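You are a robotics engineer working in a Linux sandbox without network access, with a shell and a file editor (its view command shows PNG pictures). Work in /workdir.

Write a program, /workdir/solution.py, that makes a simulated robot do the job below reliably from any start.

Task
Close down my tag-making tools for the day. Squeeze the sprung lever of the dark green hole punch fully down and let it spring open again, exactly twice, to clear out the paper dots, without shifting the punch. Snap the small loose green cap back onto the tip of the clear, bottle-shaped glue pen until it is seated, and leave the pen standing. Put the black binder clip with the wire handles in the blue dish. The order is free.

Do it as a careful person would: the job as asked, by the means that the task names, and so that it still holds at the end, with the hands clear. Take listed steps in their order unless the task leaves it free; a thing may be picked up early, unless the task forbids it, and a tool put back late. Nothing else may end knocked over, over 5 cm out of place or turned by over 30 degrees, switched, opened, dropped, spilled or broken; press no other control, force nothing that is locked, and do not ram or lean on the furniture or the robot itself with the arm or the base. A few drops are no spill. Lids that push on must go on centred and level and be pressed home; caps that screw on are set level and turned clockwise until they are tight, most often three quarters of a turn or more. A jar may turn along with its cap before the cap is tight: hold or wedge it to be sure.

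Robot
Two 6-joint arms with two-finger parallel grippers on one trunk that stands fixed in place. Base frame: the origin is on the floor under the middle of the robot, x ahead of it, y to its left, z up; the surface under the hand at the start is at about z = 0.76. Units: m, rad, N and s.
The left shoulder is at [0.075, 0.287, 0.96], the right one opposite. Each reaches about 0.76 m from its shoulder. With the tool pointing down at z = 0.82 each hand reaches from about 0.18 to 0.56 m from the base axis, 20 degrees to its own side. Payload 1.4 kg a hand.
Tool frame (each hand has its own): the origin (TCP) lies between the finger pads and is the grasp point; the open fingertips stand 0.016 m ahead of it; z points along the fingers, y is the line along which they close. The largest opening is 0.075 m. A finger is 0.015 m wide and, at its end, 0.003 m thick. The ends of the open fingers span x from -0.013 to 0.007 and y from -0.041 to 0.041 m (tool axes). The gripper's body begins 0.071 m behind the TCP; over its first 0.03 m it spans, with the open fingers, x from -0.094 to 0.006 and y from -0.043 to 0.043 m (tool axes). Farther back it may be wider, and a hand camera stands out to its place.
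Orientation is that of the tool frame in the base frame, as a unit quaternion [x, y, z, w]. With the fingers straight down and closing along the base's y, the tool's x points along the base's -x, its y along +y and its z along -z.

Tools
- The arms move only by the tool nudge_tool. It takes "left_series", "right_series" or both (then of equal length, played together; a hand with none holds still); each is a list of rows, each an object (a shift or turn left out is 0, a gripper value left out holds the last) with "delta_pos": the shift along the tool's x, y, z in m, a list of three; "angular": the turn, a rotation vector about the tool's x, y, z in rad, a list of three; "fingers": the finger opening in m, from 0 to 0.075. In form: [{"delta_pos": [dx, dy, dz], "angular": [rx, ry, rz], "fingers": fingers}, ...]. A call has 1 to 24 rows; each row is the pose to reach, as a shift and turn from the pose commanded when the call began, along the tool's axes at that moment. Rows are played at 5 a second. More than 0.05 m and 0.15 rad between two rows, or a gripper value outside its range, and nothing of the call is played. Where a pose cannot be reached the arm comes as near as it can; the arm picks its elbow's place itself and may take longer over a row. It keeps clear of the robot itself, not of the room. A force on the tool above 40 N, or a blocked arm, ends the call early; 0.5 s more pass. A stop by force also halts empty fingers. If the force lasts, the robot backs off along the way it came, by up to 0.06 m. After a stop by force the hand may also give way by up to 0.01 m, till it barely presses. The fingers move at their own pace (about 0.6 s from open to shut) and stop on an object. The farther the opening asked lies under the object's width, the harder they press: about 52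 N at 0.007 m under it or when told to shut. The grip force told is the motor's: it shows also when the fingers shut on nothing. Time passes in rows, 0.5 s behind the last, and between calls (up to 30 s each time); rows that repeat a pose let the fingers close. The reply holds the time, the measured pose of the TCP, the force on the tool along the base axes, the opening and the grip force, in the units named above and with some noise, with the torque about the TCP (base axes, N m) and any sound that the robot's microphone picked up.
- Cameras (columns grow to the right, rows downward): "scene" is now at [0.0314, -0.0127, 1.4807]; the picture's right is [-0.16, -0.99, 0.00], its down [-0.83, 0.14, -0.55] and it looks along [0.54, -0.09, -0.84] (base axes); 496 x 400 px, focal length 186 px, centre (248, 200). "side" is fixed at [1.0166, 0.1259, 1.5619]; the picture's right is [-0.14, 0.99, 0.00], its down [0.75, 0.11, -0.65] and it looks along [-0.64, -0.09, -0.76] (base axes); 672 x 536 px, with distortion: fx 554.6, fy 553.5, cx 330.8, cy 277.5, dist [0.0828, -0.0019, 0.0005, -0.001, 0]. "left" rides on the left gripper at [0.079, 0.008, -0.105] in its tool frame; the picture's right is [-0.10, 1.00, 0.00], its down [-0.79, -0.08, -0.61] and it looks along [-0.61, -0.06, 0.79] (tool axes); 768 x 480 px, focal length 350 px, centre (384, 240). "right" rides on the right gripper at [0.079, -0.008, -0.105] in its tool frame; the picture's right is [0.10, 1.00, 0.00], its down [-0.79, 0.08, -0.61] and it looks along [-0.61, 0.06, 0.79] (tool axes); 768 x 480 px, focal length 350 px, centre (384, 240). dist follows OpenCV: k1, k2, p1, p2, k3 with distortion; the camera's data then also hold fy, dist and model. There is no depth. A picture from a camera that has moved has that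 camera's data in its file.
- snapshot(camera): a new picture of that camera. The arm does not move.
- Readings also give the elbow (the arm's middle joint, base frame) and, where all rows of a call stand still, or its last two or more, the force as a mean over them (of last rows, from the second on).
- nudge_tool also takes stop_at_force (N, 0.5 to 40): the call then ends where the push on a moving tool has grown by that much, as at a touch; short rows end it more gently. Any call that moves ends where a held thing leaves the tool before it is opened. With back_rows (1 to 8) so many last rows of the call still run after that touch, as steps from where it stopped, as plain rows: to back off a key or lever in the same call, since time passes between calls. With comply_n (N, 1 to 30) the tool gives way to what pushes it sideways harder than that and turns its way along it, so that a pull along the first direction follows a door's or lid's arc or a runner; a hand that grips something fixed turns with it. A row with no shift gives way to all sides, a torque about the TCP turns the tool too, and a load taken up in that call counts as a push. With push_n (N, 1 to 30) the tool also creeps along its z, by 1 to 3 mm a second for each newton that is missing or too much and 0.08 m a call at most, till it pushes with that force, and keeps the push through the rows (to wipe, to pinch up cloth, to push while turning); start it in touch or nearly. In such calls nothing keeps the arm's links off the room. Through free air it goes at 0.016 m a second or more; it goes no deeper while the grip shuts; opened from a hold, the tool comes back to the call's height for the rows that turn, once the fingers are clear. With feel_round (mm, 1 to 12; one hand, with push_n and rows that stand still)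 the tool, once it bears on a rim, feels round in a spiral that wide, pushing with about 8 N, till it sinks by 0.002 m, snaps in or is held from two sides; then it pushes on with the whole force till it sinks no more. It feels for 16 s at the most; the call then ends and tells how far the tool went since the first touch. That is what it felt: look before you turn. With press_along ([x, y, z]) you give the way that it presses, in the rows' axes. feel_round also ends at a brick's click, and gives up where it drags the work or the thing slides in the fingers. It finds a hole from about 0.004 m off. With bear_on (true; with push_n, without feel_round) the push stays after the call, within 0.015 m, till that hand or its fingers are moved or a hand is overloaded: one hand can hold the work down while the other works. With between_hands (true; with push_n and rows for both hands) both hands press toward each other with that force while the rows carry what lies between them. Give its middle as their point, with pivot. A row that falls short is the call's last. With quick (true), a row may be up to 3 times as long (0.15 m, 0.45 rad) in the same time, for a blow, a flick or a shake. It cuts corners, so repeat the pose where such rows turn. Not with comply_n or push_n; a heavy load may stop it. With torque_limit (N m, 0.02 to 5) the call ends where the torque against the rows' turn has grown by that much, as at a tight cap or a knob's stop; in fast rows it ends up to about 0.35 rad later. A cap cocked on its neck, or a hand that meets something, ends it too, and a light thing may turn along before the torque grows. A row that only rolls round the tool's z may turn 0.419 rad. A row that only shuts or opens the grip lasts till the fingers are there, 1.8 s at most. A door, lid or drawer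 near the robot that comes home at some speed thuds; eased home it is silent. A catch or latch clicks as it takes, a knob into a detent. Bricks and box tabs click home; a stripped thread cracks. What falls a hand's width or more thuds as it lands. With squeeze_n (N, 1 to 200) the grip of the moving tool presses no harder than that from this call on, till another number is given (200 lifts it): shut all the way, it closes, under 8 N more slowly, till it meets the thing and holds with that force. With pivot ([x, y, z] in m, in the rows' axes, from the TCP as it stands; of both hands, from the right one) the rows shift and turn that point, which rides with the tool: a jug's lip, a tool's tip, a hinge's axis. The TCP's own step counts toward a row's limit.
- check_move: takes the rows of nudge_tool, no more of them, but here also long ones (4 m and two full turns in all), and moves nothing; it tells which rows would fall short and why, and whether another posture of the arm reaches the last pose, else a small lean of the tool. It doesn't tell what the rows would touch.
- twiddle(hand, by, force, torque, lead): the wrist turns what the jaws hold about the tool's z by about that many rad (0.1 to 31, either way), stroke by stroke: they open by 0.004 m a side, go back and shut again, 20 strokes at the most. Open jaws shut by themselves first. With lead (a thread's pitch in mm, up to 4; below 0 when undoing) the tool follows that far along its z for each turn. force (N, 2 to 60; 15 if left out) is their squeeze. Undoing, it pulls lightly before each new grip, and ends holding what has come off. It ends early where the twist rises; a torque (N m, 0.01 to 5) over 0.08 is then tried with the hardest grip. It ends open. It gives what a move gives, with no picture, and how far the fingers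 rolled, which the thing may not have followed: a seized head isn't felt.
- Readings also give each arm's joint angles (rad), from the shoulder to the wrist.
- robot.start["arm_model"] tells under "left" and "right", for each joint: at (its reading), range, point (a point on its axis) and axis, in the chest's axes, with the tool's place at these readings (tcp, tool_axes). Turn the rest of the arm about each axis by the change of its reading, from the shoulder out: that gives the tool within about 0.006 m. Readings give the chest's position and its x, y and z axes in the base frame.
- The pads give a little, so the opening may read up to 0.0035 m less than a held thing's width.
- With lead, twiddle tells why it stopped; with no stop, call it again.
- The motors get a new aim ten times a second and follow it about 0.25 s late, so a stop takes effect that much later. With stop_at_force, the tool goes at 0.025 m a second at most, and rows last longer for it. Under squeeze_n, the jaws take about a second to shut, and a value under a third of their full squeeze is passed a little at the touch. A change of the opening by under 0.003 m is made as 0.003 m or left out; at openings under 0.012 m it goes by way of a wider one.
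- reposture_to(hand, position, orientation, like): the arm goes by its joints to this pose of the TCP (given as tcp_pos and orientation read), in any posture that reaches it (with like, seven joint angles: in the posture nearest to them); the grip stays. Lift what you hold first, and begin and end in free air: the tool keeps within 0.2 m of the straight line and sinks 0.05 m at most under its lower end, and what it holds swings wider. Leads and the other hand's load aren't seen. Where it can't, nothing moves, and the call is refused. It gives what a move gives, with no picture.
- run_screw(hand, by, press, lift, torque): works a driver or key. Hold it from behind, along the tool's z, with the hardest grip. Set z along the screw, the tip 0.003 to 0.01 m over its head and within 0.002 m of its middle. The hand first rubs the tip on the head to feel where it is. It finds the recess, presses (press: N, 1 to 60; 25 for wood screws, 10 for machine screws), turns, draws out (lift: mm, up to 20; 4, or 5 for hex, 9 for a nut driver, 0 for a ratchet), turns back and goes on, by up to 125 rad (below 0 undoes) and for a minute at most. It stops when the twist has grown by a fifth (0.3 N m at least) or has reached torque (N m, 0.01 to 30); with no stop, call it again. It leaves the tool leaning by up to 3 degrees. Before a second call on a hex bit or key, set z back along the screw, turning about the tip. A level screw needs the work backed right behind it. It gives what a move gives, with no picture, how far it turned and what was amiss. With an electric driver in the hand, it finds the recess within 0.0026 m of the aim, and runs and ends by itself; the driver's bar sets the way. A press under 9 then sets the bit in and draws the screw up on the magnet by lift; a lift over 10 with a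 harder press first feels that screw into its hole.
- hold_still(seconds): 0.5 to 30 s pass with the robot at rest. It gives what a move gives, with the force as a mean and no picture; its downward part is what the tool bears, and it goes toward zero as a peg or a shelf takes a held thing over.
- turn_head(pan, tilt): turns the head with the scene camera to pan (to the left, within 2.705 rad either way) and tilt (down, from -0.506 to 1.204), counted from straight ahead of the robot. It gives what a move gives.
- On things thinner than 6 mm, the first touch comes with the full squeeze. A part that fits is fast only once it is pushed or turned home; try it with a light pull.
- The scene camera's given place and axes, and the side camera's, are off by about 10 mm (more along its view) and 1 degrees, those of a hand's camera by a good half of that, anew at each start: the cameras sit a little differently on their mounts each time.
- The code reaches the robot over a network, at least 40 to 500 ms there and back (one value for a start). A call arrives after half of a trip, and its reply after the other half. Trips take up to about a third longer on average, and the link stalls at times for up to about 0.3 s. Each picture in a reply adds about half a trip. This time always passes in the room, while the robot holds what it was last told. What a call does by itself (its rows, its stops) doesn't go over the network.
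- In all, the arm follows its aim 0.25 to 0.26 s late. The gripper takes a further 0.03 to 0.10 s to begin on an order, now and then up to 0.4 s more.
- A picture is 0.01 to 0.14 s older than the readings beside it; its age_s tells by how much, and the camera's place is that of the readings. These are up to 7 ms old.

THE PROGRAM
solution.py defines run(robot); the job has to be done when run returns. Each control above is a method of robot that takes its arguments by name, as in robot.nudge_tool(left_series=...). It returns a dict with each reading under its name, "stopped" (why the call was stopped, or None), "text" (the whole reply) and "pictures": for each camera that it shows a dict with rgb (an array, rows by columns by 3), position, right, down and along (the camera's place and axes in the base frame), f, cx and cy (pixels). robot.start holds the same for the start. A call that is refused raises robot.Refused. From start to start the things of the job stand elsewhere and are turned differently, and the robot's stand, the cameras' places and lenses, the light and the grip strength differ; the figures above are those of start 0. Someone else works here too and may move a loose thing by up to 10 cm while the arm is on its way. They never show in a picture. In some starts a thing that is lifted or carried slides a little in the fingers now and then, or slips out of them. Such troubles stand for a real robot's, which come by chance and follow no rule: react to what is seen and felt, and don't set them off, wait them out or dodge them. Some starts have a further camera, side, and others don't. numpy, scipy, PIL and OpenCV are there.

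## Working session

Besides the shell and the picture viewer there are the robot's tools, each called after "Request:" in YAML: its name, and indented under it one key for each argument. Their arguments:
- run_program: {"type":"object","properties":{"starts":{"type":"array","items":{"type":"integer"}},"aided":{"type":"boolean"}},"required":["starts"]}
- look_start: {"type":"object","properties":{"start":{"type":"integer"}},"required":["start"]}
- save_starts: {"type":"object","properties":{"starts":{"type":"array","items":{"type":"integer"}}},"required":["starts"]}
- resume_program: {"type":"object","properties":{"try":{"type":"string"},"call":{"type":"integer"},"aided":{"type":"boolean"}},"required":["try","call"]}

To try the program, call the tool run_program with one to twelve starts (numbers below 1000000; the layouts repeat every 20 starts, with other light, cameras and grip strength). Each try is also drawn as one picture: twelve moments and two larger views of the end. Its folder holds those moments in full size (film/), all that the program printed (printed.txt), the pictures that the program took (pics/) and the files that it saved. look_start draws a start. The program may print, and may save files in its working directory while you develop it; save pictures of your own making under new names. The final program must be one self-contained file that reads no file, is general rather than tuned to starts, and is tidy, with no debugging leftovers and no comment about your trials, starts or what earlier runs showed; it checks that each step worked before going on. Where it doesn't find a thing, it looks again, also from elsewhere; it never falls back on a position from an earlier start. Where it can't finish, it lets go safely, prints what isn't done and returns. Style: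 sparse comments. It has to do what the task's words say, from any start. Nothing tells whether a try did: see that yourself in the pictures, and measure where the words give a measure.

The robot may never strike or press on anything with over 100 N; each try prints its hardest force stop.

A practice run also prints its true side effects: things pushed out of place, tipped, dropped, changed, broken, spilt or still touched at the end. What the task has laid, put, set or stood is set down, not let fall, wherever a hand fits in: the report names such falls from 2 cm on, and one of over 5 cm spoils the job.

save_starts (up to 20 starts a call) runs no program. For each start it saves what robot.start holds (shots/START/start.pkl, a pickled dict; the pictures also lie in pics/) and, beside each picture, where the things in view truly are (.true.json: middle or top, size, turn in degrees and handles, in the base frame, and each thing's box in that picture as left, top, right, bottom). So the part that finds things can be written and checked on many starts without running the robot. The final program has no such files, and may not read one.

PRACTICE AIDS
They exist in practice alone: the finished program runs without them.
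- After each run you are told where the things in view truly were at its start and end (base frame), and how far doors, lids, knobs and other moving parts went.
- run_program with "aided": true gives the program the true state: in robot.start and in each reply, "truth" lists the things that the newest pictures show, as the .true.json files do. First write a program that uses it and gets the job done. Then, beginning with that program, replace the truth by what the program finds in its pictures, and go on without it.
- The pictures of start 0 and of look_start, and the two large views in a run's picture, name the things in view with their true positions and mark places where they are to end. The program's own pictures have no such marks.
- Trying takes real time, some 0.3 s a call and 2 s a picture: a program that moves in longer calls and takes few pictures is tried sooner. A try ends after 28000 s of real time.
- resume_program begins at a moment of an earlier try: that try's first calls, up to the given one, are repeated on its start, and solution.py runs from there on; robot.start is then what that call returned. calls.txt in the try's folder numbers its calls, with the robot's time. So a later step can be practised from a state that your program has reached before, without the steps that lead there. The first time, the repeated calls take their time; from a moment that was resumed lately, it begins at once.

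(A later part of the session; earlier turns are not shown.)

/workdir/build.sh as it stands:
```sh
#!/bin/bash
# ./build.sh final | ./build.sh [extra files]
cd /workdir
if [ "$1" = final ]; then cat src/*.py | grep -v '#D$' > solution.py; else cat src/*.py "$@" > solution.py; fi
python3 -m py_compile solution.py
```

Request:
run_program:
  starts: [3,12,16]
  aided: true

```text
start 3: the program ran to its end; ended at 217 s after 120 calls; force stops 0; side effects: none; picture: runs/035_start3/film.png
truly, at the start (base frame, m): punch lever middle [0.262, -0.191, 0.81], turned to -0.0 degrees (shut 0.0, open 22.0); glue pen middle [0.438, -0.061, 0.817], turned -107.0 degrees; binder clip middle [0.351, 0.071, 0.768], turned -72.0 degrees; blue sorting dish middle [0.535, 0.25, 0.776], turned -57.0 degrees; one-hole punch middle [0.251, -0.18, 0.78], turned -135.0 degrees; cap of the glue pen middle [0.41, -0.014, 0.769], turned -135.0 degrees; cream hang card with a checked header middle [0.511, -0.235, 0.762], turned -130.0 degrees; stapler arm middle [0.39, -0.359, 0.774], turned to -0.0 degrees (shut 0.0, open 7.0); staple magazine middle [0.373, -0.373, 0.774], turned to -0.0 degrees (shut 0.0, open 4.0); plain white card middle [0.538, -0.244, 0.76], turned -142.0 degrees; rose-gold stapler middle [0.366, -0.382, 0.774], turned -32.0 degrees; blue side tab of the game carton middle [0.591, -0.14, 0.772], turned to -0.0 degrees (shut -5.0, open 150.0); brown kraft card middle [0.404, -0.388, 0.76], turned -101.0 degrees; aged tan card middle [0.477, -0.356, 0.761], turned -180.0 degrees; windmill postage stamp middle [0.587, -0.266, 0.762], turned -131.0 degrees; strip of tape backing middle [0.485, -0.381, 0.762], its own corners [[0.486, -0.366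, 0.763], [0.475, -0.392, 0.762], [0.482, -0.396, 0.762], [0.493, -0.368, 0.763]], 100% lying open
truly, at the end (base frame, m): punch lever middle [0.262, -0.191, 0.81], turned to -0.0 degrees (shut 0.0, open 22.0); glue pen middle [0.44, -0.062, 0.817], turned -107.0 degrees; binder clip middle [0.351, 0.071, 0.768], turned -72.0 degrees; blue sorting dish middle [0.535, 0.25, 0.776], turned -57.0 degrees; rose-gold stapler middle [0.366, -0.382, 0.774], turned -32.0 degrees; art brush middle [0.279, -0.612, 0.765], turned -45.0 degrees; pale yellow card middle [0.385, -0.495, 0.76], turned -141.0 degrees; staple magazine middle [0.373, -0.373, 0.774], turned to -0.0 degrees (shut 0.0, open 4.0); stapler arm middle [0.39, -0.359, 0.774], turned to -0.0 degrees (shut 0.0, open 7.0); cut-out tea card middle [0.417, -0.555, 0.764], turned -149.0 degrees; brown kraft card middle [0.404, -0.388, 0.76], turned -101.0 degrees; narrow dust flap of the white box middle [0.482, -0.515, 0.81], turned to -0.0 degrees (shut 155.0, open 0.0); open white scrap box middle [0.442, -0.565, 0.782], turned -139.0 degrees; cap of the craft glue middle [0.539, -0.539, 0.884], turned 177.0 degrees; piece of inked corrugated board middle [0.479, -0.486, 0.762], turned -135.0 degrees; strip of peeled liner middle [0.475, -0.496, 0.764], turned -152.0 degrees
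truly, parts that move: punch lever turns from 0 (shut) to 22 (open) degrees: -0 at the start, -0 to -0 on the way, -0 at the end; stapler arm turns from 0 (shut) to 7 (open) degrees: -0 at the start, -0 to -0 on the way, -0 at the end; staple magazine turns from 0 (shut) to 4 (open) degrees: -0 at the start, -0 to -0 on the way, -0 at the end; blue side tab of the game carton turns from -5 (shut) to 150 (open) degrees: -0 at the start, -0 to -0 on the way, -0 at the end; narrow dust flap of the white box turns from 155 (shut) to 0 (open) degrees: -0 at the start, -0 to -0 on the way, -0 at the end; barcode flap of the game carton turns from -5 (shut) to 150 (open) degrees: -0 at the start, -0 to -0 on the way, -0 at the end

start 12: the program ran to its end; ended at 222 s after 117 calls; force stops 0; side effects: none; picture: runs/035_start12/film.png
truly, at the start (base frame, m): punch lever middle [0.262, -0.191, 0.81], turned to -0.0 degrees (shut 0.0, open 22.0); glue pen middle [0.347, -0.17, 0.817], turned 0.0 degrees; binder clip middle [0.546, 0.045, 0.768], turned -134.0 degrees; blue sorting dish middle [0.537, 0.198, 0.776], turned -37.0 degrees; one-hole punch middle [0.251, -0.18, 0.78], turned -135.0 degrees; stapler arm middle [0.39, -0.359, 0.774], turned to -0.0 degrees (shut 0.0, open 7.0); staple magazine middle [0.373, -0.373, 0.774], turned to -0.0 degrees (shut 0.0, open 4.0); rose-gold stapler middle [0.366, -0.382, 0.774], turned -32.0 degrees; brown kraft card middle [0.404, -0.388, 0.76], turned -101.0 degrees; cream hang card with a checked header middle [0.511, -0.235, 0.762], turned -130.0 degrees; aged tan card middle [0.477, -0.356, 0.761], turned -180.0 degrees; plain white card middle [0.538, -0.244, 0.76], turned -142.0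 degrees; cap of the glue pen middle [0.41, -0.014, 0.769], turned -135.0 degrees; strip of tape backing middle [0.485, -0.381, 0.762], its own corners [[0.486, -0.366, 0.763], [0.475, -0.392, 0.762], [0.482, -0.396, 0.762], [0.493, -0.368, 0.763]], 100% lying open; thin torn strip middle [0.525, -0.383, 0.76], its own corners [[0.53, -0.36, 0.76], [0.511, -0.402, 0.76], [0.514, -0.405, 0.76], [0.53, -0.384, 0.76]], 100% lying open; windmill postage stamp middle [0.587, -0.266, 0.762], turned -131.0 degrees
truly, at the end (base frame, m): punch lever middle [0.262, -0.191, 0.81], turned to -0.0 degrees (shut 0.0, open 22.0); glue pen middle [0.348, -0.171, 0.817], turned 0.0 degrees; binder clip middle [0.546, 0.045, 0.768], turned -134.0 degrees; blue sorting dish middle [0.537, 0.198, 0.776], turned -37.0 degrees; rose-gold stapler middle [0.366, -0.382, 0.774], turned -32.0 degrees; pale yellow card middle [0.385, -0.495, 0.76], turned -141.0 degrees; staple magazine middle [0.373, -0.373, 0.774], turned to -0.0 degrees (shut 0.0, open 4.0); art brush middle [0.279, -0.612, 0.765], turned -45.0 degrees; stapler arm middle [0.39, -0.359, 0.774], turned to -0.0 degrees (shut 0.0, open 7.0); brown kraft card middle [0.404, -0.388, 0.76], turned -101.0 degrees; cut-out tea card middle [0.417, -0.555, 0.764], turned -149.0 degrees; narrow dust flap of the white box middle [0.482, -0.515, 0.81], turned to -0.0 degrees (shut 155.0, open 0.0); open white scrap box middle [0.442, -0.565, 0.782], turned -139.0 degrees; cap of the craft glue middle [0.539, -0.539, 0.884], turned 177.0 degrees; piece of inked corrugated board middle [0.479, -0.486, 0.762], turned -135.0 degrees; strip of peeled liner middle [0.475, -0.497, 0.764], turned -152.0 degrees
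truly, parts that move: punch lever turns from 0 (shut) to 22 (open) degrees: -0 at the start, -0 to -0 on the way, -0 at the end; stapler arm turns from 0 (shut) to 7 (open) degrees: -0 at the start, -0 to -0 on the way, -0 at the end; staple magazine turns from 0 (shut) to 4 (open) degrees: -0 at the start, -0 to -0 on the way, -0 at the end; narrow dust flap of the white box turns from 155 (shut) to 0 (open) degrees: -0 at the start, -0 to -0 on the way, -0 at the end; barcode flap of the game carton turns from -5 (shut) to 150 (open) degrees: -0 at the start, -0 to -0 on the way, -0 at the end; blue side tab of the game carton turns from -5 (shut) to 150 (open) degrees: -0 at the start, -0 to -0 on the way, -0 at the end

start 16: the program ran to its end; ended at 400 s after 226 calls; force stops 0; side effects: none; picture: runs/035_start16/film.png
truly, at the start (base frame, m): punch lever middle [0.297, -0.156, 0.81], turned to -0.0 degrees (shut 0.0, open 22.0); glue pen middle [0.324, -0.02, 0.817], turned 79.0 degrees; binder clip middle [0.575, 0.052, 0.768], turned 49.0 degrees; blue sorting dish middle [0.489, 0.164, 0.776], turned -102.0 degrees; one-hole punch middle [0.286, -0.145, 0.78], turned -135.0 degrees; cap of the glue pen middle [0.445, 0.021, 0.769], turned -135.0 degrees; stapler arm middle [0.426, -0.324, 0.774], turned to -0.0 degrees (shut 0.0, open 7.0); staple magazine middle [0.408, -0.337, 0.774], turned to -0.0 degrees (shut 0.0, open 4.0); rose-gold stapler middle [0.402, -0.347, 0.774], turned -32.0 degrees; cream hang card with a checked header middle [0.547, -0.199, 0.762], turned -130.0 degrees; brown kraft card middle [0.439, -0.353, 0.76], turned -101.0 degrees; plain white card middle [0.573, -0.209, 0.76], turned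 -142.0 degrees; aged tan card middle [0.512, -0.32, 0.761], turned -180.0 degrees; strip of tape backing middle [0.52, -0.346, 0.762], its own corners [[0.522, -0.331, 0.763], [0.51, -0.357, 0.762], [0.517, -0.361, 0.762], [0.528, -0.333, 0.763]], 100% lying open; blue side tab of the game carton middle [0.626, -0.104, 0.772], turned to -0.0 degrees (shut -5.0, open 150.0); windmill postage stamp middle [0.622, -0.23, 0.762], turned -131.0 degrees
truly, at the end (base frame, m): punch lever middle [0.297, -0.156, 0.81], turned to -0.0 degrees (shut 0.0, open 22.0); glue pen middle [0.324, -0.02, 0.817], turned 79.0 degrees; binder clip middle [0.575, 0.052, 0.768], turned 49.0 degrees; blue sorting dish middle [0.489, 0.164, 0.776], turned -102.0 degrees; strip of white gauze middle [0.187, -0.442, 0.761], its own corners [[0.221, -0.377, 0.761], [0.124, -0.485, 0.76], [0.152, -0.509, 0.76], [0.248, -0.398, 0.762]], 96% lying open; art brush middle [0.315, -0.576, 0.765], turned -45.0 degrees; pale yellow card middle [0.421, -0.46, 0.76], turned -141.0 degrees; rose-gold stapler middle [0.402, -0.347, 0.774], turned -32.0 degrees; staple magazine middle [0.408, -0.337, 0.774], turned to -0.0 degrees (shut 0.0, open 4.0); cut-out tea card middle [0.452, -0.519, 0.764], turned -149.0 degrees; open white scrap box middle [0.477, -0.53, 0.782], turned -139.0 degrees; stapler arm middle [0.426, -0.324, 0.774], turned to -0.0 degrees (shut 0.0, open 7.0); narrow dust flap of the white box middle [0.518, -0.48, 0.81], turned to -0.0 degrees (shut 155.0, open 0.0); brown kraft card middle [0.439, -0.353, 0.76], turned -101.0 degrees; cut-out ticket card middle [0.49, -0.56, 0.764], turned -123.0 degrees; strip of peeled liner middle [0.51, -0.461, 0.764], turned -152.0 degrees
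truly, parts that move: punch lever turns from 0 (shut) to 22 (open) degrees: -0 at the start, -0 to -0 on the way, -0 at the end; stapler arm turns from 0 (shut) to 7 (open) degrees: -0 at the start, -0 to -0 on the way, -0 at the end; staple magazine turns from 0 (shut) to 4 (open) degrees: -0 at the start, -0 to -0 on the way, -0 at the end; blue side tab of the game carton turns from -5 (shut) to 150 (open) degrees: -0 at the start, -0 to -0 on the way, -0 at the end; narrow dust flap of the white box turns from 155 (shut) to 0 (open) degrees: -0 at the start, -0 to -0 on the way, -0 at the end; barcode flap of the game carton turns from -5 (shut) to 150 (open) degrees: -0 at the start, -0 to -0 on the way, -0 at the end
```

```bash
cd /workdir && export OMP_NUM_THREADS=1 OPENBLAS_NUM_THREADS=1 && python3 sumry.py 035; cat runs/035_start*/printed.txt; grep -h "KNOCK\|plan stand\|AGAIN\|TROUBLE\|find cap" runs/035_start16/notes.txt
```

```text
035_start3 minlink 4|cap:0.86, 0.76, 0.6|pen:0.72|punch:0.85|clip:0.88|dish:0.82|cap 2.354|@49 KNOCK [0.9794 0.2021 0. ]|@49 AGAIN knocked|@56 cap:0.84, 0.72, 0.6[0.4195 0.0055 0. ]|cap 2.334|snap@10.5|@117 capped 0.92 1.0 [ 2.1 -0.8 0. ]|@119 capped 0.92 1.0 [ 0.2 -0.1 0. ]
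035_start12 minlink 4|cap:0.88, 0.75, 0.6|pen:0.79|punch:0.83|clip:0.83|dish:0.9|cap 0.952 R|@47 KNOCK [ 0.4114 -0.9115 0. ]|@47 AGAIN knocked|@53 cap:0.91, 0.76, 0.6[ 0.4211 -0.0315 0. ]|cap 0.950 R|snap@7.5|@113 capped 0.92 1.0 [ 0.6 -0.7 0. ]|@115 capped 0.92 1.0 [-0.1 -0. 0. ]
035_start16 minlink 5|cap:0.87, 0.76, 0.6|pen:0.82|punch:0.83|clip:0.79|dish:0.89|cap 0.973|@48 KNOCK [ 0.9605 -0.2781 0. ]|@48 AGAIN knocked|@54 cap:0.77, 0.86, 0.6[0.45 0.0264 5.9183]|@59 REPLY ['left hand would fall short: row 7, 8 (row 7: joint 6 at its end (1 is at the shoulder); short by 0.056 m and 2.339 rad; another posture of the arm reaches the last pose)']|stand lef|@94 cap:0.69, 0.89, 0.6[0.4928 0.0508 1.3965]|stand lef|@128 cap:0.76, 0.9, 0.6[0.4974 0.0514 2.5212]|stand lef|@164 cap:0.88, 0.75, 0.6[0.3707 0.1223 0. ]|cap 0.855|@183 held 0.98 [-0.6 -1.3] 0.0119 0.91|snap@7.5|@223 capped 0.92 1.0 [ 0.3 -0.4 0. ]|@225 capped 0.92 1.0 [0.2 0. 0. ]
[34] find cap 0 [np.float64(0.87), np.float64(0.76), 0.6] [0.4363 0.0321 0.    ]
[48] KNOCK [ 0.9605 -0.2781  0.    ]
[48] AGAIN knocked
[54] find cap 1 [np.float64(0.77), np.float64(0.86), 0.6] [0.45   0.0264 5.9183]
[60] plan stand left 0 0.15 0.15 1.42 [0.4934 0.052  0.7821]
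[94] find cap 1 [np.float64(0.69), np.float64(0.89), 0.6] [0.4928 0.0508 1.3965]
[96] plan stand left 3.141592653589793 0.4 0.4 0.0 [0.4899 0.0525 0.7817]
[128] find cap 1 [np.float64(0.76), np.float64(0.9), 0.6] [0.4974 0.0514 2.5212]
[131] plan stand left 3.141592653589793 0.8 -0.42 0.9299999999999999 [0.3738 0.1197 0.7792]
[164] find cap 0 [np.float64(0.88), np.float64(0.75), 0.6] [0.3707 0.1223 0.    ]
```

```bash
cd /workdir && ./build.sh final && python3 dev/lint.py; grep -n "note(\|#D\|_LOG\|_tb\|truth\|open(" solution.py; wc -l solution.py; sed -n 1,330p solution.py
```

```text
undefined set()
1611 solution.py
"""Punch twice, cap the glue pen and put the binder clip in the dish.

The arms are soft and their readings are off, so the hand cameras first calibrate them on the
grain of the table top. Things are then found by fitting their outlines in several pictures.
"""
from functools import lru_cache
from itertools import product

import cv2
import numpy as np
from scipy import ndimage
from scipy.optimize import minimize
from scipy.spatial.transform import Rotation

HANDS = ("left", "right")
TABLE = 0.76
UP = np.array([0.0, 0.0, 1.0])
CIRCLE = np.array([(np.cos(a), np.sin(a), 0) for a in np.arange(20) * np.pi / 10])
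ELBOW = 0.55  # with a straighter elbow the force that is reckoned from the motors runs wild


class Trouble(Exception):
    """A step could not be done."""


class Again(Trouble):
    """A thing is not where it was taken to be, and the step has to begin anew."""


# ---------------------------------------------------------------- geometry

def norm(v):
    return float(np.linalg.norm(v))


def turn(v):
    return Rotation.from_rotvec(v).as_matrix()


def turn_of(R):
    return Rotation.from_matrix(R).as_rotvec()


def wrap(a):
    return (a + np.pi) % (2 * np.pi) - np.pi


def flat(angle):
    return np.array([np.cos(angle), np.sin(angle), 0.0])


def spot(xy, height=0.0):
    return np.array([xy[0], xy[1], TABLE + height])


def attitude(heading, lean, roll=0.0):
    """Fingers down, leaning towards the heading, then rolled about themselves."""
    return turn(UP * heading) @ turn([0, -lean, 0]) @ np.diag([-1.0, 1, -1]) @ turn(UP * roll)


def ramp(x, low, high):
    return np.clip((x - low) / (high - low), 0, 1)


def lathe(*profile):
    """Points on a turned shape, from (height, radius) pairs in mm."""
    return np.vstack([r * CIRCLE + z * UP for z, r in profile]) / 1000


def prism(half, *outline):
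    """Corners of an outline of (x, z) pairs in mm, drawn out to both sides."""
    return np.array([(x, side * half, z) for x, z in outline for side in (-1, 1)]) / 1000


def block(half, x0, x1, z0, z1):
    return prism(half, (x0, z0), (x1, z0), (x1, z1), (x0, z1))


def gripper(width):
    """The convex parts of a hand, in its tool frame: two fingers, body, wrist, camera."""
    finger = np.array([(-4, 0, 15.8), (7.8, 0, 15.8), (-4, 3, 15.8), (7.8, 3, 15.8),
                       (-90, 0, -64), (11, 0, -64), (-90, 12, -64), (11, 26, -64)]) / 1000 + [0, width / 2, 0]
    return [finger, finger * [1, -1, 1], block(50, -94, 10, -100, -64),
            block(32, -78, -10, -200, -100), block(20, 70, 104, -136, -102)]


def pose_gap(p, R, p0, R0):
    return np.r_[p - p0, turn_of(R @ R0.T)]


class Chain:
    """Kinematics of one arm."""

    def __init__(self, model, chest):
        self.used = [i for i, a in enumerate(model["axis"]) if norm(a) > 0.5]
        self.zero = np.array(model["at"])[self.used]
        self.limits = np.array(model["range"])[self.used]
        self.limits[2, 0] = ELBOW
        self.points = np.array(model["point"])[self.used] + chest
        axes = np.array(model["axis"])[self.used]
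        self.axes = axes / np.linalg.norm(axes, axis=1, keepdims=True)
        self.tcp = np.array(model["tcp"]) + chest
        self.tool = Rotation.from_matrix(np.array(model["tool_axes"]).T).as_matrix()

    def frames(self, q):
        R, t = np.eye(3), np.zeros(3)
        points, axes = np.empty((6, 3)), np.empty((6, 3))
        for i, step in enumerate(turn(self.axes * (q - self.zero)[:, None])):
            points[i], axes[i] = R @ self.points[i] + t, R @ self.axes[i]
            R = R @ step
            t = points[i] - R @ self.points[i]
        return R @ self.tcp + t, R @ self.tool, points, axes

    def pose(self, q):
        return self.frames(q)[:2]

    def jacobian(self, q, offset=(0, 0, 0)):
        """Place of a point of the tool, the tool's axes and their Jacobian."""
        p, R, points, axes = self.frames(q)
        p = p + R @ offset
        return p, R, np.vstack([np.cross(axes, p - points).T, axes.T])

    def solve(self, p, R, q, margin=0.0):
        """Joint angles nearest to q for a pose, and by how much they miss it. At a joint's end, the lean gives way."""
        low, high = self.limits[:, 0] + margin, self.limits[:, 1] - margin

        def damped(J, gap, turning):
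            weight = np.repeat([1, turning], 3)
            J = J * weight[:, None]
            return np.linalg.solve(J.T @ J + 2e-5 * np.eye(6), J.T @ (gap * weight))

        for _ in range(40):
            p0, R0, J = self.jacobian(q)
            gap = pose_gap(p, R, p0, R0)
            miss = norm(gap * np.repeat([1, 0.3], 3))
            if miss < 2e-5:
                break
            step = damped(J, gap, 0.3)
            stuck = ((q <= low) & (step < 0)) | ((q >= high) & (step > 0))
            if stuck.any():
                step = damped(J * ~stuck, gap, 0.1)
            step *= 0.4 / max(np.abs(step).max(), 0.4)
            q, last = np.clip(q + step, low, high), q
            if norm(q - last) < 1e-4:
                break
        return q, miss

    def load(self, q):
        """Rough torques of the arm's own weight."""
        p, _, points, axes = self.frames(q)
        torque = np.zeros(6)
        for first, at, kilos in ((2, points[2], 1.2), (3, points[3], 0.8), (5, 0.75 * points[5] + 0.25 * p, 1.1)):
            torque[:first] += np.sum(axes * np.cross(at - points, -9.81 * kilos * UP), axis=1)[:first]
        return torque


# ---------------------------------------------------------------- cameras and calibration

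FINGERTIP = np.array([0.0069, 0.0015, 0.0149])
GIVE = np.array([0, 0.00075, 0.0015, 0.005, 0.005, 0])
GRID = np.array([[0, 0.001, 0.1], [0.001, 0, -0.5], [0, 0, 1]])
GRID_SIZE = (1050, 750)


def colours(rgb, hint=None):
    """Redness, blueness and brightness on a log scale, counted from the table's, and the table's own."""
    f = np.log(rgb.astype(np.float32) + 6)
    c = np.dstack([f[..., 0] - f[..., 1], f[..., 2] - f[..., 1], f[..., 1]])
    s = cv2.resize(c, None, fx=0.125, fy=0.125, interpolation=cv2.INTER_AREA).reshape(-1, 3)
    s = s[s[:, 2] > np.percentile(s[:, 2], 45)]
    if hint is None:
        counts, edges, _ = np.histogram2d(s[:, 0], s[:, 1], 100, [[-0.5, 0.5]] * 2)
        counts = ndimage.gaussian_filter(counts, 1.5)
        peaks = np.argwhere((counts == ndimage.maximum_filter(counts, 7)) & (counts > 0.2 * counts.max()))
        hint = edges[peaks[np.argmax(peaks[:, 1] - peaks[:, 0])]] + 0.005
    table = np.r_[hint[:2], np.median(s[:, 2])]
    for _ in range(2):
        alike = s[np.abs(s[:, :2] - table[:2]).max(axis=1) < 0.035]
        if len(alike) > 60:
            table = np.median(alike, axis=0)
    return c - table.astype(np.float32), table


class View:
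    """One picture and the place that it was taken from."""

    def __init__(self, picture, hand=None, hint=None):
        self.hand = hand
        self.rgb = np.ascontiguousarray(picture["rgb"])
        self.c = np.array(picture["position"], float)
        self.R = Rotation.from_matrix(np.c_[picture["right"], picture["down"], picture["along"]]).as_matrix()
        self.K = np.array([[picture["f"], 0, picture["cx"] - 0.5],
                           [0, picture.get("fy", picture["f"]), picture["cy"] - 0.5], [0, 0, 1]])
        colour, self.white = colours(self.rgb, hint)
        red, blue, light = cv2.split(cv2.GaussianBlur(colour, (0, 0), 1.5))
        self.bare = (np.abs(red) < 0.05) & (np.abs(blue) < 0.065) & (light > -0.5)
        pale = ramp(-red - 0.4 * blue, 0.03, 0.07) * ramp(red, -0.2, -0.15) * ramp(blue, -0.24, -0.18)
        pale *= ramp(light, -0.9, -0.6) * ramp(-blue, 0, 0.03) * ramp(-red, -0.02, 0.01)
        grey = ramp(blue, -0.16, -0.09)
        red, blue, light = cv2.split(cv2.GaussianBlur(colour, (0, 0), 0.7))
        paints = {"green": ramp(-red, 0.1, 0.22) * ramp(-blue, -0.02, 0.02),
                  "blue": ramp(-red, 0.08, 0.16) * ramp(blue, -0.03, 0.02),
                  "black": ramp(-light, 0.55, 0.9) * ramp(-np.abs(red), -0.16, -0.1) * grey, "pale": pale}
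        self.paints = {name: (255 * paint).astype(np.uint8) for name, paint in paints.items()}
        self.dull = (light < -0.3) & (red > -0.12)
        self.links, self.pinned = 0, False

    def project(self, points):
        x = (np.asarray(points) - self.c) @ self.R @ self.K.T
        return x[..., :2] / np.maximum(x[..., 2:], 1e-3)

    def sees(self, points, border=0):
        uv = self.project(points)
        return np.all((uv >= border) & (uv <= np.array(self.rgb.shape[1::-1]) - 1 - border), axis=-1)

    def bareness(self, points):
        """The share of these points that show as bare table."""
        u, v = self.project(points[self.sees(points)]).astype(int).T
        return np.sum(self.bare[v, u] & (self.clear[v, u] > 0)) / len(points)

    def rays(self, uv):
        uv = np.asarray(uv, float)
        return np.concatenate([uv, np.ones_like(uv[..., :1])], axis=-1) @ np.linalg.inv(self.K).T @ self.R.T

    def lift(self, uv, height=0.0):
        """Where pixels lie on a level plane."""
        d = self.rays(uv)
        return self.c + d * (TABLE + height - self.c[2]) / np.minimum(d[..., 2:], -1e-3)

    def hide(self, parts):
        """Marks what the robot's own parts cover."""
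        mask = np.zeros(self.dull.shape, np.uint8)
        for part in parts:
            ahead = part[(part - self.c) @ self.R[:, 2] > 0.02]
            if len(ahead) > 3:
                cv2.fillConvexPoly(mask, cv2.convexHull(np.round(self.project(ahead)).astype(np.int32)), 1)
        inner = cv2.erode(mask, np.ones((41, 41), np.uint8))
        outer = cv2.dilate(mask, np.ones((19, 19), np.uint8))
        self.clear = 255 * (1 - cv2.dilate(inner | (outer & self.dull), np.ones((3, 3), np.uint8)))

    def flatten(self):
        """The table's grain as seen from straight above."""
        c = self.c
        self.H = self.K @ self.R.T @ np.array([[1, 0, -c[0]], [0, 1, -c[1]], [0, 0, TABLE - c[2]]]) @ GRID
        rows, cols = np.mgrid[:self.rgb.shape[0], :self.rgb.shape[1]]
        d = self.rays(np.dstack([cols, rows])[::4, ::4])
        drop = -d[..., 2] / np.linalg.norm(d, axis=-1)
        near = (drop > 0.3) & (c[2] - TABLE < 0.55 * drop)
        near = cv2.resize(near.astype(np.uint8), self.rgb.shape[1::-1], interpolation=cv2.INTER_NEAREST)
        bare = cv2.erode(self.bare.astype(np.uint8) & near, np.ones((7, 7), np.uint8), borderValue=0)
        back = cv2.WARP_INVERSE_MAP
        mask = cv2.warpPerspective(bare, self.H, GRID_SIZE, flags=back | cv2.INTER_NEAREST)
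        ahead = self.H[2, 0] * np.arange(GRID_SIZE[0]) + self.H[2, 1] * np.arange(GRID_SIZE[1])[:, None] + self.H[2, 2]
        mask[ahead < 0.02] = 0
        grey = np.log(cv2.cvtColor(self.rgb.astype(np.float32), cv2.COLOR_RGB2GRAY) + 6)
        grey = cv2.GaussianBlur(grey, (0, 0), float(np.clip(0.14 / (c[2] - TABLE), 0.5, 1.2)))
        grey = cv2.warpPerspective(grey, self.H, GRID_SIZE, flags=back | cv2.INTER_LINEAR)
        m = mask.astype(np.float32)
        grain = (grey - cv2.blur(grey * m, (15, 15)) / (cv2.blur(m, (15, 15)) + 1e-4)) * m
        grain = cv2.GaussianBlur(grain, (0, 0), 0.7)
        grain /= np.sqrt(cv2.blur(grain * grain, (21, 21)) + 2e-6)
        self.grain = np.clip(grain * 40, -120, 120).astype(np.int8)
        self.core = cv2.erode(mask, np.ones((25, 25), np.uint8), borderValue=0)[::10, ::10] > 0

    def match(self, other, reach, half=16):
        """Pixel pairs that show the same bit of table, each with its weight."""
        cells = np.argwhere(self.core & other.core) * 10
        edge = half + reach + 1
        cells = cells[(cells.min(axis=1) >= edge) & np.all(cells < np.array(GRID_SIZE[::-1]) - edge, axis=1)]
        cells = cells[np.random.default_rng(0).permutation(len(cells))[:48]]
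        found = []
        for y, x in cells:
            patch = self.grain[y - half:y + half + 1, x - half:x + half + 1].astype(np.float32)
            area = other.grain[y - edge + 1:y + edge, x - edge + 1:x + edge].astype(np.float32)
            score = cv2.matchTemplate(area, patch, cv2.TM_CCORR) / (patch.size * 1600)
            _, best, _, (j, i) = cv2.minMaxLoc(score)
            if best < 0.3 or min(i, j) == 0 or max(i, j) == 2 * reach:
                continue
            w = score[i - 1:i + 2, j - 1:j + 2]
            mixed = (w[0, 2] + w[2, 0] - w[2, 2] - w[0, 0]) / 4
            bend = np.array([[2 * best - w[1, 2] - w[1, 0], mixed], [mixed, 2 * best - w[2, 1] - w[0, 1]]])
            if np.linalg.det(bend) < 1e-4:
                continue
            shift = np.linalg.solve(bend, [(w[1, 2] - w[1, 0]) / 2, (w[2, 1] - w[0, 1]) / 2])
            if np.abs(shift).max() < 1.5:
                weight = np.linalg.cholesky(bend * 25 / max(1 - best, 0.25)).T[:, ::-1] * 1000
                found.append((x, y, x + j - reach + shift[0], y + i - reach + shift[1], *weight.ravel()))
        if len(found) < 8:
            return None
        found = np.array(found)
        _, good = cv2.findHomography(found[:, :2], found[:, 2:4], cv2.RANSAC, 1.5)
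        if good is None or good.sum() < max(8, 0.3 * len(found)):
            return None
        found = found[good[:, 0] > 0]
        return (cv2.perspectiveTransform(found[None, :, :2].copy(), self.H)[0],
                cv2.perspectiveTransform(found[None, :, 2:4].copy(), other.H)[0], found[:, 4:].reshape(-1, 2, 2))

    def ground(self, uv):
        """Table points under pixels, and how they move with the camera."""
        d = self.rays(uv)
        arm = d * (TABLE - self.c[2]) / d[:, 2:]
        slide = np.zeros((len(uv), 2, 3))
        slide[:, 0, 0] = slide[:, 1, 1] = 1
        slide[:, :, 2] = -d[:, :2] / d[:, 2:]
        return (self.c + arm)[:, :2], np.concatenate([slide, np.cross(arm[:, None], slide)], axis=2)


def find_tips(grey, guesses):
    """The pixels of the two fingertips in a picture where only the fingers are dark."""
    tips = []
    for u, v in np.round(guesses).astype(int):
        box = grey[v - 45:v + 60, u - 50:u + 50].astype(np.float32)
        dark = np.percentile(box, 5)
        labels, _ = ndimage.label(ndimage.binary_opening(box < 0.6 * dark + 0.4 * np.percentile(box, 80)))
        sizes = np.bincount(labels[-1], minlength=2)
        rows, cols = np.nonzero(labels == 1 + np.argmax(sizes[1:]))
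        if len(rows) < 300 or rows.min() < 6:
            return None
        top = rows.min()
        mid = int(cols[rows <= top + 2].mean())
        if not 12 <= mid < box.shape[1] - 12:
            return None
        tip = box[top - 4:top + 6, mid - 10:mid + 11]
        light = np.median(tip[:2])
        cover = np.clip((light - tip) / (light - np.percentile(tip[-3:], 15)), -0.1, 1)
        cover[~ndimage.binary_dilation(cover > 0.4, iterations=2)] = 0
        area = np.cumsum(cover.sum(axis=1))
        if not 25 < area[-1] < 85:
            return None
        depth = np.interp(20, np.maximum.accumulate(area), np.arange(10) + 0.5)
```

```bash
cd /workdir && sed -n 330,690p solution.py
```

```text
        depth = np.interp(20, np.maximum.accumulate(area), np.arange(10) + 0.5)
        share = np.clip(depth + 0.5 - np.arange(10), 0, 1)[:, None] * cover
        tips.append((u - 60 + mid + share.sum(axis=0) @ np.arange(21) / share.sum(), v - 49 + top + depth - 3))
    return np.array(tips)


class Body:
    """What is known of one arm's errors: joint zeros, the camera's mount, the shift and tilt of its foot."""

    SPREAD = np.r_[0.02, 0.006, 0.008, [0.035] * 3, [0.005] * 3, [0.006] * 3, [0.004] * 3, [0.015] * 2]

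    def __init__(self, start, hand):
        self.chain = Chain(start["arm_model"][hand], np.array(start["chest position"]))
        view = View(start["pictures"][hand])
        R = Rotation.from_quat(start[hand + "_orientation"]).as_matrix()
        self.lens, self.facing, self.K = R.T @ (view.c - start[hand + "_tcp_pos"]), R.T @ view.R, view.K
        self.errors = np.zeros(17)
        self.tips = None

    def bend(self, q):
        return self.errors[:6] + GIVE * self.chain.load(q)

    def tool(self, q, offset=(0, 0, 0)):
        p, R, J = self.chain.jacobian(q + self.bend(q), offset)
        foot, tilt = self.chain.points[0], turn(np.r_[self.errors[15:], 0])
        return foot + self.errors[12:15] + tilt @ (p - foot), tilt @ R, np.vstack([tilt @ J[:3], tilt @ J[3:]])

    def joints(self, p, R, q, margin=0.0):
        """The readings at which the tool truly has this pose, and by how much they miss it."""
        foot, tilt = self.chain.points[0], turn(np.r_[self.errors[15:], 0])
        true, miss = self.chain.solve(foot + tilt.T @ (p - foot - self.errors[12:15]), tilt.T @ R, q, margin)
        q = true - self.bend(true)
        limits = self.chain.limits
        return q, max(miss, np.max(limits[:, 0] + margin - q), np.max(q - limits[:, 1] + margin))

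    def mount(self):
        return self.lens + self.errors[6:9], turn(self.errors[9:12]) @ self.facing

    def holder(self, view):
        """The tool's pose when this view was taken."""
        lens, facing = self.mount()
        R = view.R @ facing.T
        return view.c - R @ lens, R

    def camera(self, q):
        lens, facing = self.mount()
        c, R, J = self.tool(q, lens)
        slopes = np.zeros((6, 17))
        slopes[:, :6], slopes[:3, 6:9], slopes[3:, 9:12], slopes[:3, 12:15] = J, R, R, np.eye(3)
        slopes[:3, 15:], slopes[3:5, 15:] = np.cross(np.eye(3)[:2], c - self.chain.points[0]).T, np.eye(2)
        return c, R @ facing, slopes

    def tip_pixels(self, width, errors=None):
        e = self.errors if errors is None else errors
        points = np.array([(FINGERTIP + [0, width / 2, 0]) * [1, side, 1] for side in (-1, 1)])
        x = (points - self.lens - e[6:9]) @ turn(e[9:12]) @ self.facing @ self.K.T
        return x[:, :2] / x[:, 2:]


class Survey:
    """Ties all hand pictures together by the table's grain, and so learns the arms' errors."""

    def __init__(self, start):
        self.bodies = {hand: Body(start, hand) for hand in HANDS}
        self.views, self.pairs = [], []

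    def add(self, picture, hand, q):
        whites = [v.white for v in self.views if v.hand == hand and v.links]
        body, view = self.bodies[hand], View(picture, hand, np.median(whites, axis=0) if whites else None)
        R = view.R @ body.facing.T
        view.q = body.chain.solve(view.c - R @ body.lens, R, q, -1)[0]
        view.c, view.R, _ = body.camera(view.q)
        settled = sum(v.hand == hand and v.links > 0 for v in self.views) >= 4
        self.views.append(view)
        if not settled and self.link(view, 50):
            self.adjust(6)
        if self.link(view, 22):
            self.adjust(3)
        return view

    def link(self, view, reach, count=4):
        view.flatten()
        others = [v for v in self.views if v is not view and (v.core & view.core).sum() > 40]
        others.sort(key=lambda v: -(v.core & view.core).sum() * (1.5 if v.hand != view.hand else 1))
        pairs = []
        for other in others[:count + 2]:
            found = view.match(other, reach) if len(pairs) < count else None
            if found:
                pairs.append((view, other, *found))
        if pairs:
            self.pairs = [p for p in self.pairs if p[0] is not view] + pairs
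            for v in self.views:
                v.links = sum(v is p[0] or v is p[1] for p in self.pairs)
        return bool(pairs)

    def polish(self):
        """Matches everything anew, now that the pictures lie flat, and pins them as the map."""
        for view in self.views:
            view.flatten()
        for view in self.views:
            self.link(view, 22)
        self.adjust(5)
        for view in self.views:
            view.pinned = view.links > 1

    def measure_tips(self, hand, width):
        body = self.bodies[hand]
        greys = [cv2.cvtColor(v.rgb, cv2.COLOR_RGB2GRAY) for v in self.views if v.hand == hand]
        for share in (50, 75, 100):
            tips = find_tips(np.percentile(greys, share, axis=0), body.tip_pixels(width, 0 * body.errors))
            if tips is not None:
                body.tips = (tips, width)
                return

    def adjust(self, rounds):
        slot = {id(v): 34 + 6 * i + np.arange(6) for i, v in enumerate(self.views)}
        own = {hand: 17 * i + np.arange(17) for i, hand in enumerate(HANDS)}
        size = 34 + 6 * len(self.views)

        def add(columns, J, gap):
            A[np.ix_(columns, columns)] += J.T @ J
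            b[columns] -= J.T @ gap

        for n in range(rounds):
            A, b = np.zeros((size, size)), np.zeros(size)
            for hand, body in self.bodies.items():
                add(own[hand], np.diag(1 / body.SPREAD), body.errors / body.SPREAD)
                if body.tips:
                    seen, width = body.tips
                    now = body.tip_pixels(width)
                    J = np.array([body.tip_pixels(width, body.errors + 1e-5 * e) - now for e in np.eye(17)]) / 1e-5
                    add(own[hand], J.reshape(17, 4).T / 0.4, (now - seen).ravel() / 0.4)
            for v in self.views:
                c, R, slopes = self.bodies[v.hand].camera(v.q)
                play = slopes[:, :6] @ slopes[:, :6].T * 0.0015 ** 2 + np.diag(np.repeat([0.0003, 0.0007], 3) ** 2)
                W = np.linalg.inv(np.linalg.cholesky(play))
                gap = W @ pose_gap(v.c, v.R, c, R)
                trust = 1 / np.sqrt(1 + gap @ gap / 30)
                add(np.r_[own[v.hand], slot[id(v)]], trust * W @ np.c_[-slopes, np.eye(6)], trust * gap)
                if v.pinned:
                    add(slot[id(v)], 1e6 * np.eye(6), np.zeros(6))
            for one, two, uv1, uv2, W in self.pairs:
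                (x1, J1), (x2, J2) = one.ground(uv1), two.ground(uv2)
                J, gap = np.concatenate([J1, -J2], axis=2), x1 - x2
                J[:, :, [2, 8]] -= gap[..., None] / (one.c[2] + two.c[2] - 2 * TABLE)
                J, gap = W @ J, (W @ gap[..., None])[..., 0]
                trust = 1 / np.sqrt(1 + np.sum(gap ** 2, axis=1) / (4 if n >= rounds // 2 else 400))
                add(np.r_[slot[id(one)], slot[id(two)]], (J * trust[:, None, None]).reshape(-1, 12),
                    (gap * trust[:, None]).ravel())
            step = np.linalg.solve(A, b)
            for hand, body in self.bodies.items():
                body.errors = body.errors + step[own[hand]]
            for v in self.views:
                d = step[slot[id(v)]]
                v.c, v.R = v.c + d[:3], turn(d[3:]) @ v.R


# ---------------------------------------------------------------- finding things

class Patch:
    """The part of a view round a thing, for trying outlines on."""

    SIZE = 128

    def __init__(self, view, shape, p, R, slack=0.008):
        self.view, self.shape = view, shape
        uv = view.project(p + shape.points @ R.T)
        scale = view.K[0, 0] / max((p - view.c) @ view.R[:, 2], 0.03)
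        span = np.ptp(uv, axis=0).max() + 2 * (slack + shape.rim) * scale
        self.zoom = self.SIZE / span
        self.corner = (uv.min(axis=0) + uv.max(axis=0) - span) / 2
        self.rim = int(max(3, 2 * shape.rim * scale * self.zoom))
        M = np.c_[np.eye(2), -self.corner] * self.zoom
        self.paint, self.clear = (cv2.warpAffine(image, M, (self.SIZE,) * 2).astype(np.float32).ravel() / 255
                                  for image in (view.paints[shape.paint], view.clear))
        self.paint *= self.clear
        self.sharpness = min(1.0, scale * shape.span / 40) * min(1.0, scale / 1400)

    def draw(self, p, R):
        body, around = np.zeros((2, self.SIZE, self.SIZE), np.uint8)
        for solid, value in self.shape.solids:
            uv = (self.view.project(p + solid @ R.T) - self.corner) * self.zoom
            hull = cv2.convexHull(np.round(np.clip(uv, -2000, 2000) * 16).astype(np.int32))
            cv2.fillConvexPoly(body, hull, value, cv2.LINE_AA, 4)
            cv2.fillConvexPoly(around, hull, 1, cv2.LINE_8, 4)
        return body, cv2.dilate(around, np.ones((self.rim | 1,) * 2, np.uint8))

    def score(self, p, R):
        """How well the outline and the paint agree, and how much that counts."""
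        body, around = self.draw(p, R)
        body = body.ravel().astype(np.float32) / 255
        both, seen = body @ self.paint, body @ self.clear
        share = seen / max(body.sum(), 1)
        return both / max(seen + around.ravel() @ self.paint - both, 1), ramp(share, 0.1, 0.9)


def agreement(patches, p, R):
    """The mean score in several pictures, and how many pictures' worth of the thing they show."""
    scores, shares = np.array([patch.score(p, R) for patch in patches]).reshape(-1, 2).T
    weights = shares * [patch.sharpness for patch in patches]
    return scores @ weights / max(weights.sum(), 1e-6), shares.sum()


def climb(score, start, steps, fine=0.04):
    simplex = np.vstack([np.zeros(len(steps)), np.eye(len(steps))])
    options = {"initial_simplex": simplex, "xatol": fine, "fatol": 1, "maxfev": 150}
    best = minimize(lambda v: -score(start + v * steps), simplex[0], method="Nelder-Mead", options=options)
    return start + best.x * steps


class Shape:
    """The look of a thing on the table; its place is (x, y, yaw).

    Its bulk is a list of upright cylinders: how far along the thing, radius, height.
    """

    def __init__(self, name, paint, solids, enough, bulk, covers=(), turns=False, rim=0.004, detail=None):
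        self.name, self.paint, self.enough, self.bulk = name, paint, enough, bulk
        self.turns, self.rim, self.detail = turns, rim, detail
        self.solids = [(s, 255) for s in solids] + [(s, 0) for s in covers]
        self.points = np.vstack([s for s, _ in self.solids])
        self.middle = (np.vstack(solids).min(axis=0) + np.vstack(solids).max(axis=0)) / 2
        self.span = np.ptp(self.points, axis=0).max()

    @staticmethod
    def pose(place):
        return spot(place), turn(UP * place[2])

    def alike(self, one, two):
        return abs(wrap(one[2] - two[2])) < 0.25 and norm(one[:2] - two[:2]) < 0.005 + 0.03 * self.span

    def patches(self, views, place):
        p, R = self.pose(place)
        return [Patch(view, self, p, R) for view in views if view.sees(p + self.points @ R.T).mean() > 0.3]

    def judge(self, views, place):
        return agreement(self.patches(views, place), *self.pose(place))

    def fit(self, views, place, step=0.003, fine=0.04):
        patches = [patch for patch in self.patches(views, place) if patch.score(*self.pose(place))[1] > 0]
        patches = sorted(patches, key=lambda patch: -patch.sharpness)[:6]
        if not patches:
            return place
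        free = 3 if self.turns else 2
        steps = np.array([step, step, 2 * step / self.span])[:free]
        best = climb(lambda v: agreement(patches, *self.pose(np.r_[v, place[free:]]))[0], place[:free], steps, fine)
        return np.r_[best, place[free:]]

    def guesses(self, view):
        """Places at which blobs of the right paint and size could be the thing."""
        mask = ((view.paints[self.paint] > 127) & (view.clear > 0)).astype(np.uint8)
        mask = cv2.morphologyEx(mask, cv2.MORPH_OPEN, np.ones((5, 5) if self.paint == "pale" else (3, 3), np.uint8))
        _, _, stats, centres = cv2.connectedComponentsWithStats(mask)
        for area, centre in zip(stats[1:, cv2.CC_STAT_AREA], centres[1:]):
            p = spot(view.lift(centre, self.middle[2]))
            if area < 25 or not (0.05 < p[0] < 0.87 and abs(p[1]) < 0.6) or norm(p - view.c) > 0.7:
                continue
            full = cv2.contourArea(cv2.convexHull(view.project(p + self.points).astype(np.float32)))
            if not 0.2 < area / full < 2:
                continue
            tried = []
            for yaw in np.arange(18 if self.turns else 1) * np.pi / 9:
                place = np.r_[(p - turn(UP * yaw) @ self.middle)[:2], yaw]
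                tried.append((self.judge([view], place)[0], place))
            score, place = max(tried, key=lambda t: t[0])
            if score > 0.5 * self.enough:
                yield self.fit([view], place, 0.004, 0.25)

    def find(self, views, shown=1.5):
        """The best score that the thing gets in these views, and its place; None if that is too low."""
        places = [place for view in views for place in self.guesses(view)]
        places.sort(key=lambda place: -np.prod(np.minimum(self.judge(views, place), (1, 3))))
        fits = []
        while places and len(fits) < 5:
            fits.append(self.fit(views, places.pop(0)))
            places = [v for v in places if norm(v[:2] - fits[-1][:2]) > 0.5 * self.span + 0.004]
        if self.turns:
            fits += [self.fit(views, v + np.r_[2 * self.middle[0] * flat(v[2])[:2], np.pi]) for v in fits]
        best = (self.enough, None)
        for place in fits:
            score, seen = self.judge(views, place)
            ring = spot(place) + CIRCLE * (self.span / 2 + 0.02)
            score -= 0.25 * (1 - ramp(np.mean(sorted(view.bareness(ring) for view in views)[-2:]), 0.2, 0.8))
            if self.detail:
                score -= 0.3 * ramp(-self.detail(views, place) / max(seen, 1), -1, 0)
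            if seen >= shown and score > best[0]:
                best = (score, place)
        return best


def edge_strength(view, points, along):
    """How plainly edges that run this way show at these points, from -1 to 1."""
    uv = view.project(points)
    way = view.project(points + 0.0005 * along) - uv
    way /= np.linalg.norm(way, axis=-1, keepdims=True) + 1e-9
    image = np.log(cv2.GaussianBlur(view.rgb.astype(np.float32), (0, 0), 0.8) + 6)

    def sample(source, at):
        return cv2.remap(source, at.astype(np.float32), None, cv2.INTER_LINEAR)

    def change(d):
        step = sample(image, uv + d) - sample(image, uv - d)
        mean = step.mean(axis=-1)
        return mean ** 2 + np.sum((step - mean[..., None]) ** 2, axis=-1)

    across, on = change(way[..., ::-1] * [1, -1]), change(way)
    clear = sample(cv2.erode(view.clear, np.ones((5, 5), np.uint8)), uv) > 250
    return clear * (across - on) / (across + on + 0.05 ** 2)


def pen_axis(views, place):
    """The pen's place by the edges of its foot, collar and nozzle, and how plainly they show."""
    sides = [(z, r, a, 1) for a in (-1.53, 1.53) for z, r in np.r_[np.linspace((1, 11), (16, 11.3), 8),
             np.linspace((94, 10.8), (99, 10.8), 6), np.linspace((101, 3.2), (112, 1.1), 10)]]
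    arcs = [(z, r, a, 0) for z, r in ((0, 11), (93.3, 10.8)) for a in np.linspace(-1.2, 1.2, 12)]
    arcs += [(99.3, 10.8, np.pi + side * a, 0) for side in (-1, 1) for a in np.linspace(0.45, 1.3, 6)]
    z, r, a, upright = np.array(sides + arcs).T[..., None]
    offsets = np.stack(np.meshgrid(*[np.arange(-20, 21) * 0.00025] * 2, [0.0]), axis=-1).reshape(-1, 1, 3)
    total, count = np.zeros(len(offsets)), 1
    for view in views:
        angle = a + np.arctan2(view.c[1] - place[1], view.c[0] - place[0])
        outward = np.hstack([np.cos(angle), np.sin(angle), 0 * angle])
        points = spot(place) + (r * outward + z * UP) / 1000
        total += edge_strength(view, points + offsets, np.where(upright, UP, np.cross(UP, outward))).sum(axis=1)
        count += view.sees(points, 3).sum()
    total = ndimage.gaussian_filter(total.reshape(41, 41), 1.5, mode="nearest")
    return place + offsets[np.argmax(total), 0], total.max() / count


def wire_strength(views, place):
    """How plainly the clip's wire handles show on the side that this place has them."""
    p, R = Shape.pose(place)
    points = np.array([[(x, side * (y + 0.07 * (x - 0.018)), 0.008) for x in np.arange(0.018, 0.037, 0.001)]
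                       for side in (-1, 1) for y in np.arange(0.003, 0.008, 0.0005)])
    return sum(edge_strength(v, p + points @ R.T, R[:, 0]).mean(axis=1).reshape(2, -1).max(axis=1).sum() for v in views)


COLLAR, NOZZLE = 0.1, 0.1135
CAP_SOLIDS = [lathe((0, 6.6), (6, 6.6), (10, 6), (13, 5.2), (15.3, 4.3)), lathe((15, 1.9), (18, 1.5))]
CAP = Shape("cap", "green", CAP_SOLIDS, 0.6, [(0, 0.008, 0.02)])
LYING_CAP = Shape("cap", "green", [(s - 0.0045 * UP) @ turn([0, -np.pi / 2, 0]) + 0.0064 * UP for s in CAP_SOLIDS],
                  0.6, [(0.004, 0.012, 0.014)], turns=True)
CAP_ON_PEN = Shape("cap", "green", [s + COLLAR * UP for s in CAP_SOLIDS], 0.6, [])
PEN = Shape("glue pen", "pale", [lathe((20, 11.5), (35, 14.5), (55, 16), (75, 15), (90, 12.3), (99.5, 10.8))],
            0.4, [(0, 0.022, 0.09), (0, 0.016, 0.104), (0, 0.012, 0.122)], rim=0.008)
PUNCH = Shape("hole punch", "green",
              [block(24.5, -48.5, 48.5, 3, 13), block(17, -38, -10, 13, 41),
               prism(14, (-40, 34), (-40, 37), (13, 51), (13, 48))],
              0.6, [(-0.028, 0.033, 0.043), (0, 0.028, 0.053), (0.033, 0.03, 0.065)],
              covers=[prism(17.5, (12.5, 50), (12.5, 51.5), (55.5, 63.5), (55.5, 62))], turns=True, rim=0.008)
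CLIP = Shape("binder clip", "black", [prism(15.7, (-10, 0), (-2, 0), (10.5, 5.5), (7, 13.5), (-9, 16))],
             0.5, [(0, 0.02, 0.018), (0.028, 0.014, 0.012)], turns=True, detail=wire_strength)
DISH = Shape("blue dish", "blue", [lathe((12, 41), (22, 49), (33, 55))], 0.6, [(0, 0.056, 0.034)], rim=0.01)
SHAPES = (CAP, LYING_CAP, CAP_ON_PEN, PEN, PUNCH, CLIP, DISH)


# ---------------------------------------------------------------- motion

GAINS = np.array([80.0, 77.0, 80.0, 19.5, 10.0, 10.0])
LAG = np.array([0.003, 0.013, 0.006, 0.006, 0.005, 0.005])
LEAD = 0.138  # with its aim any farther from the hand, the robot takes the arm to be blocked
```

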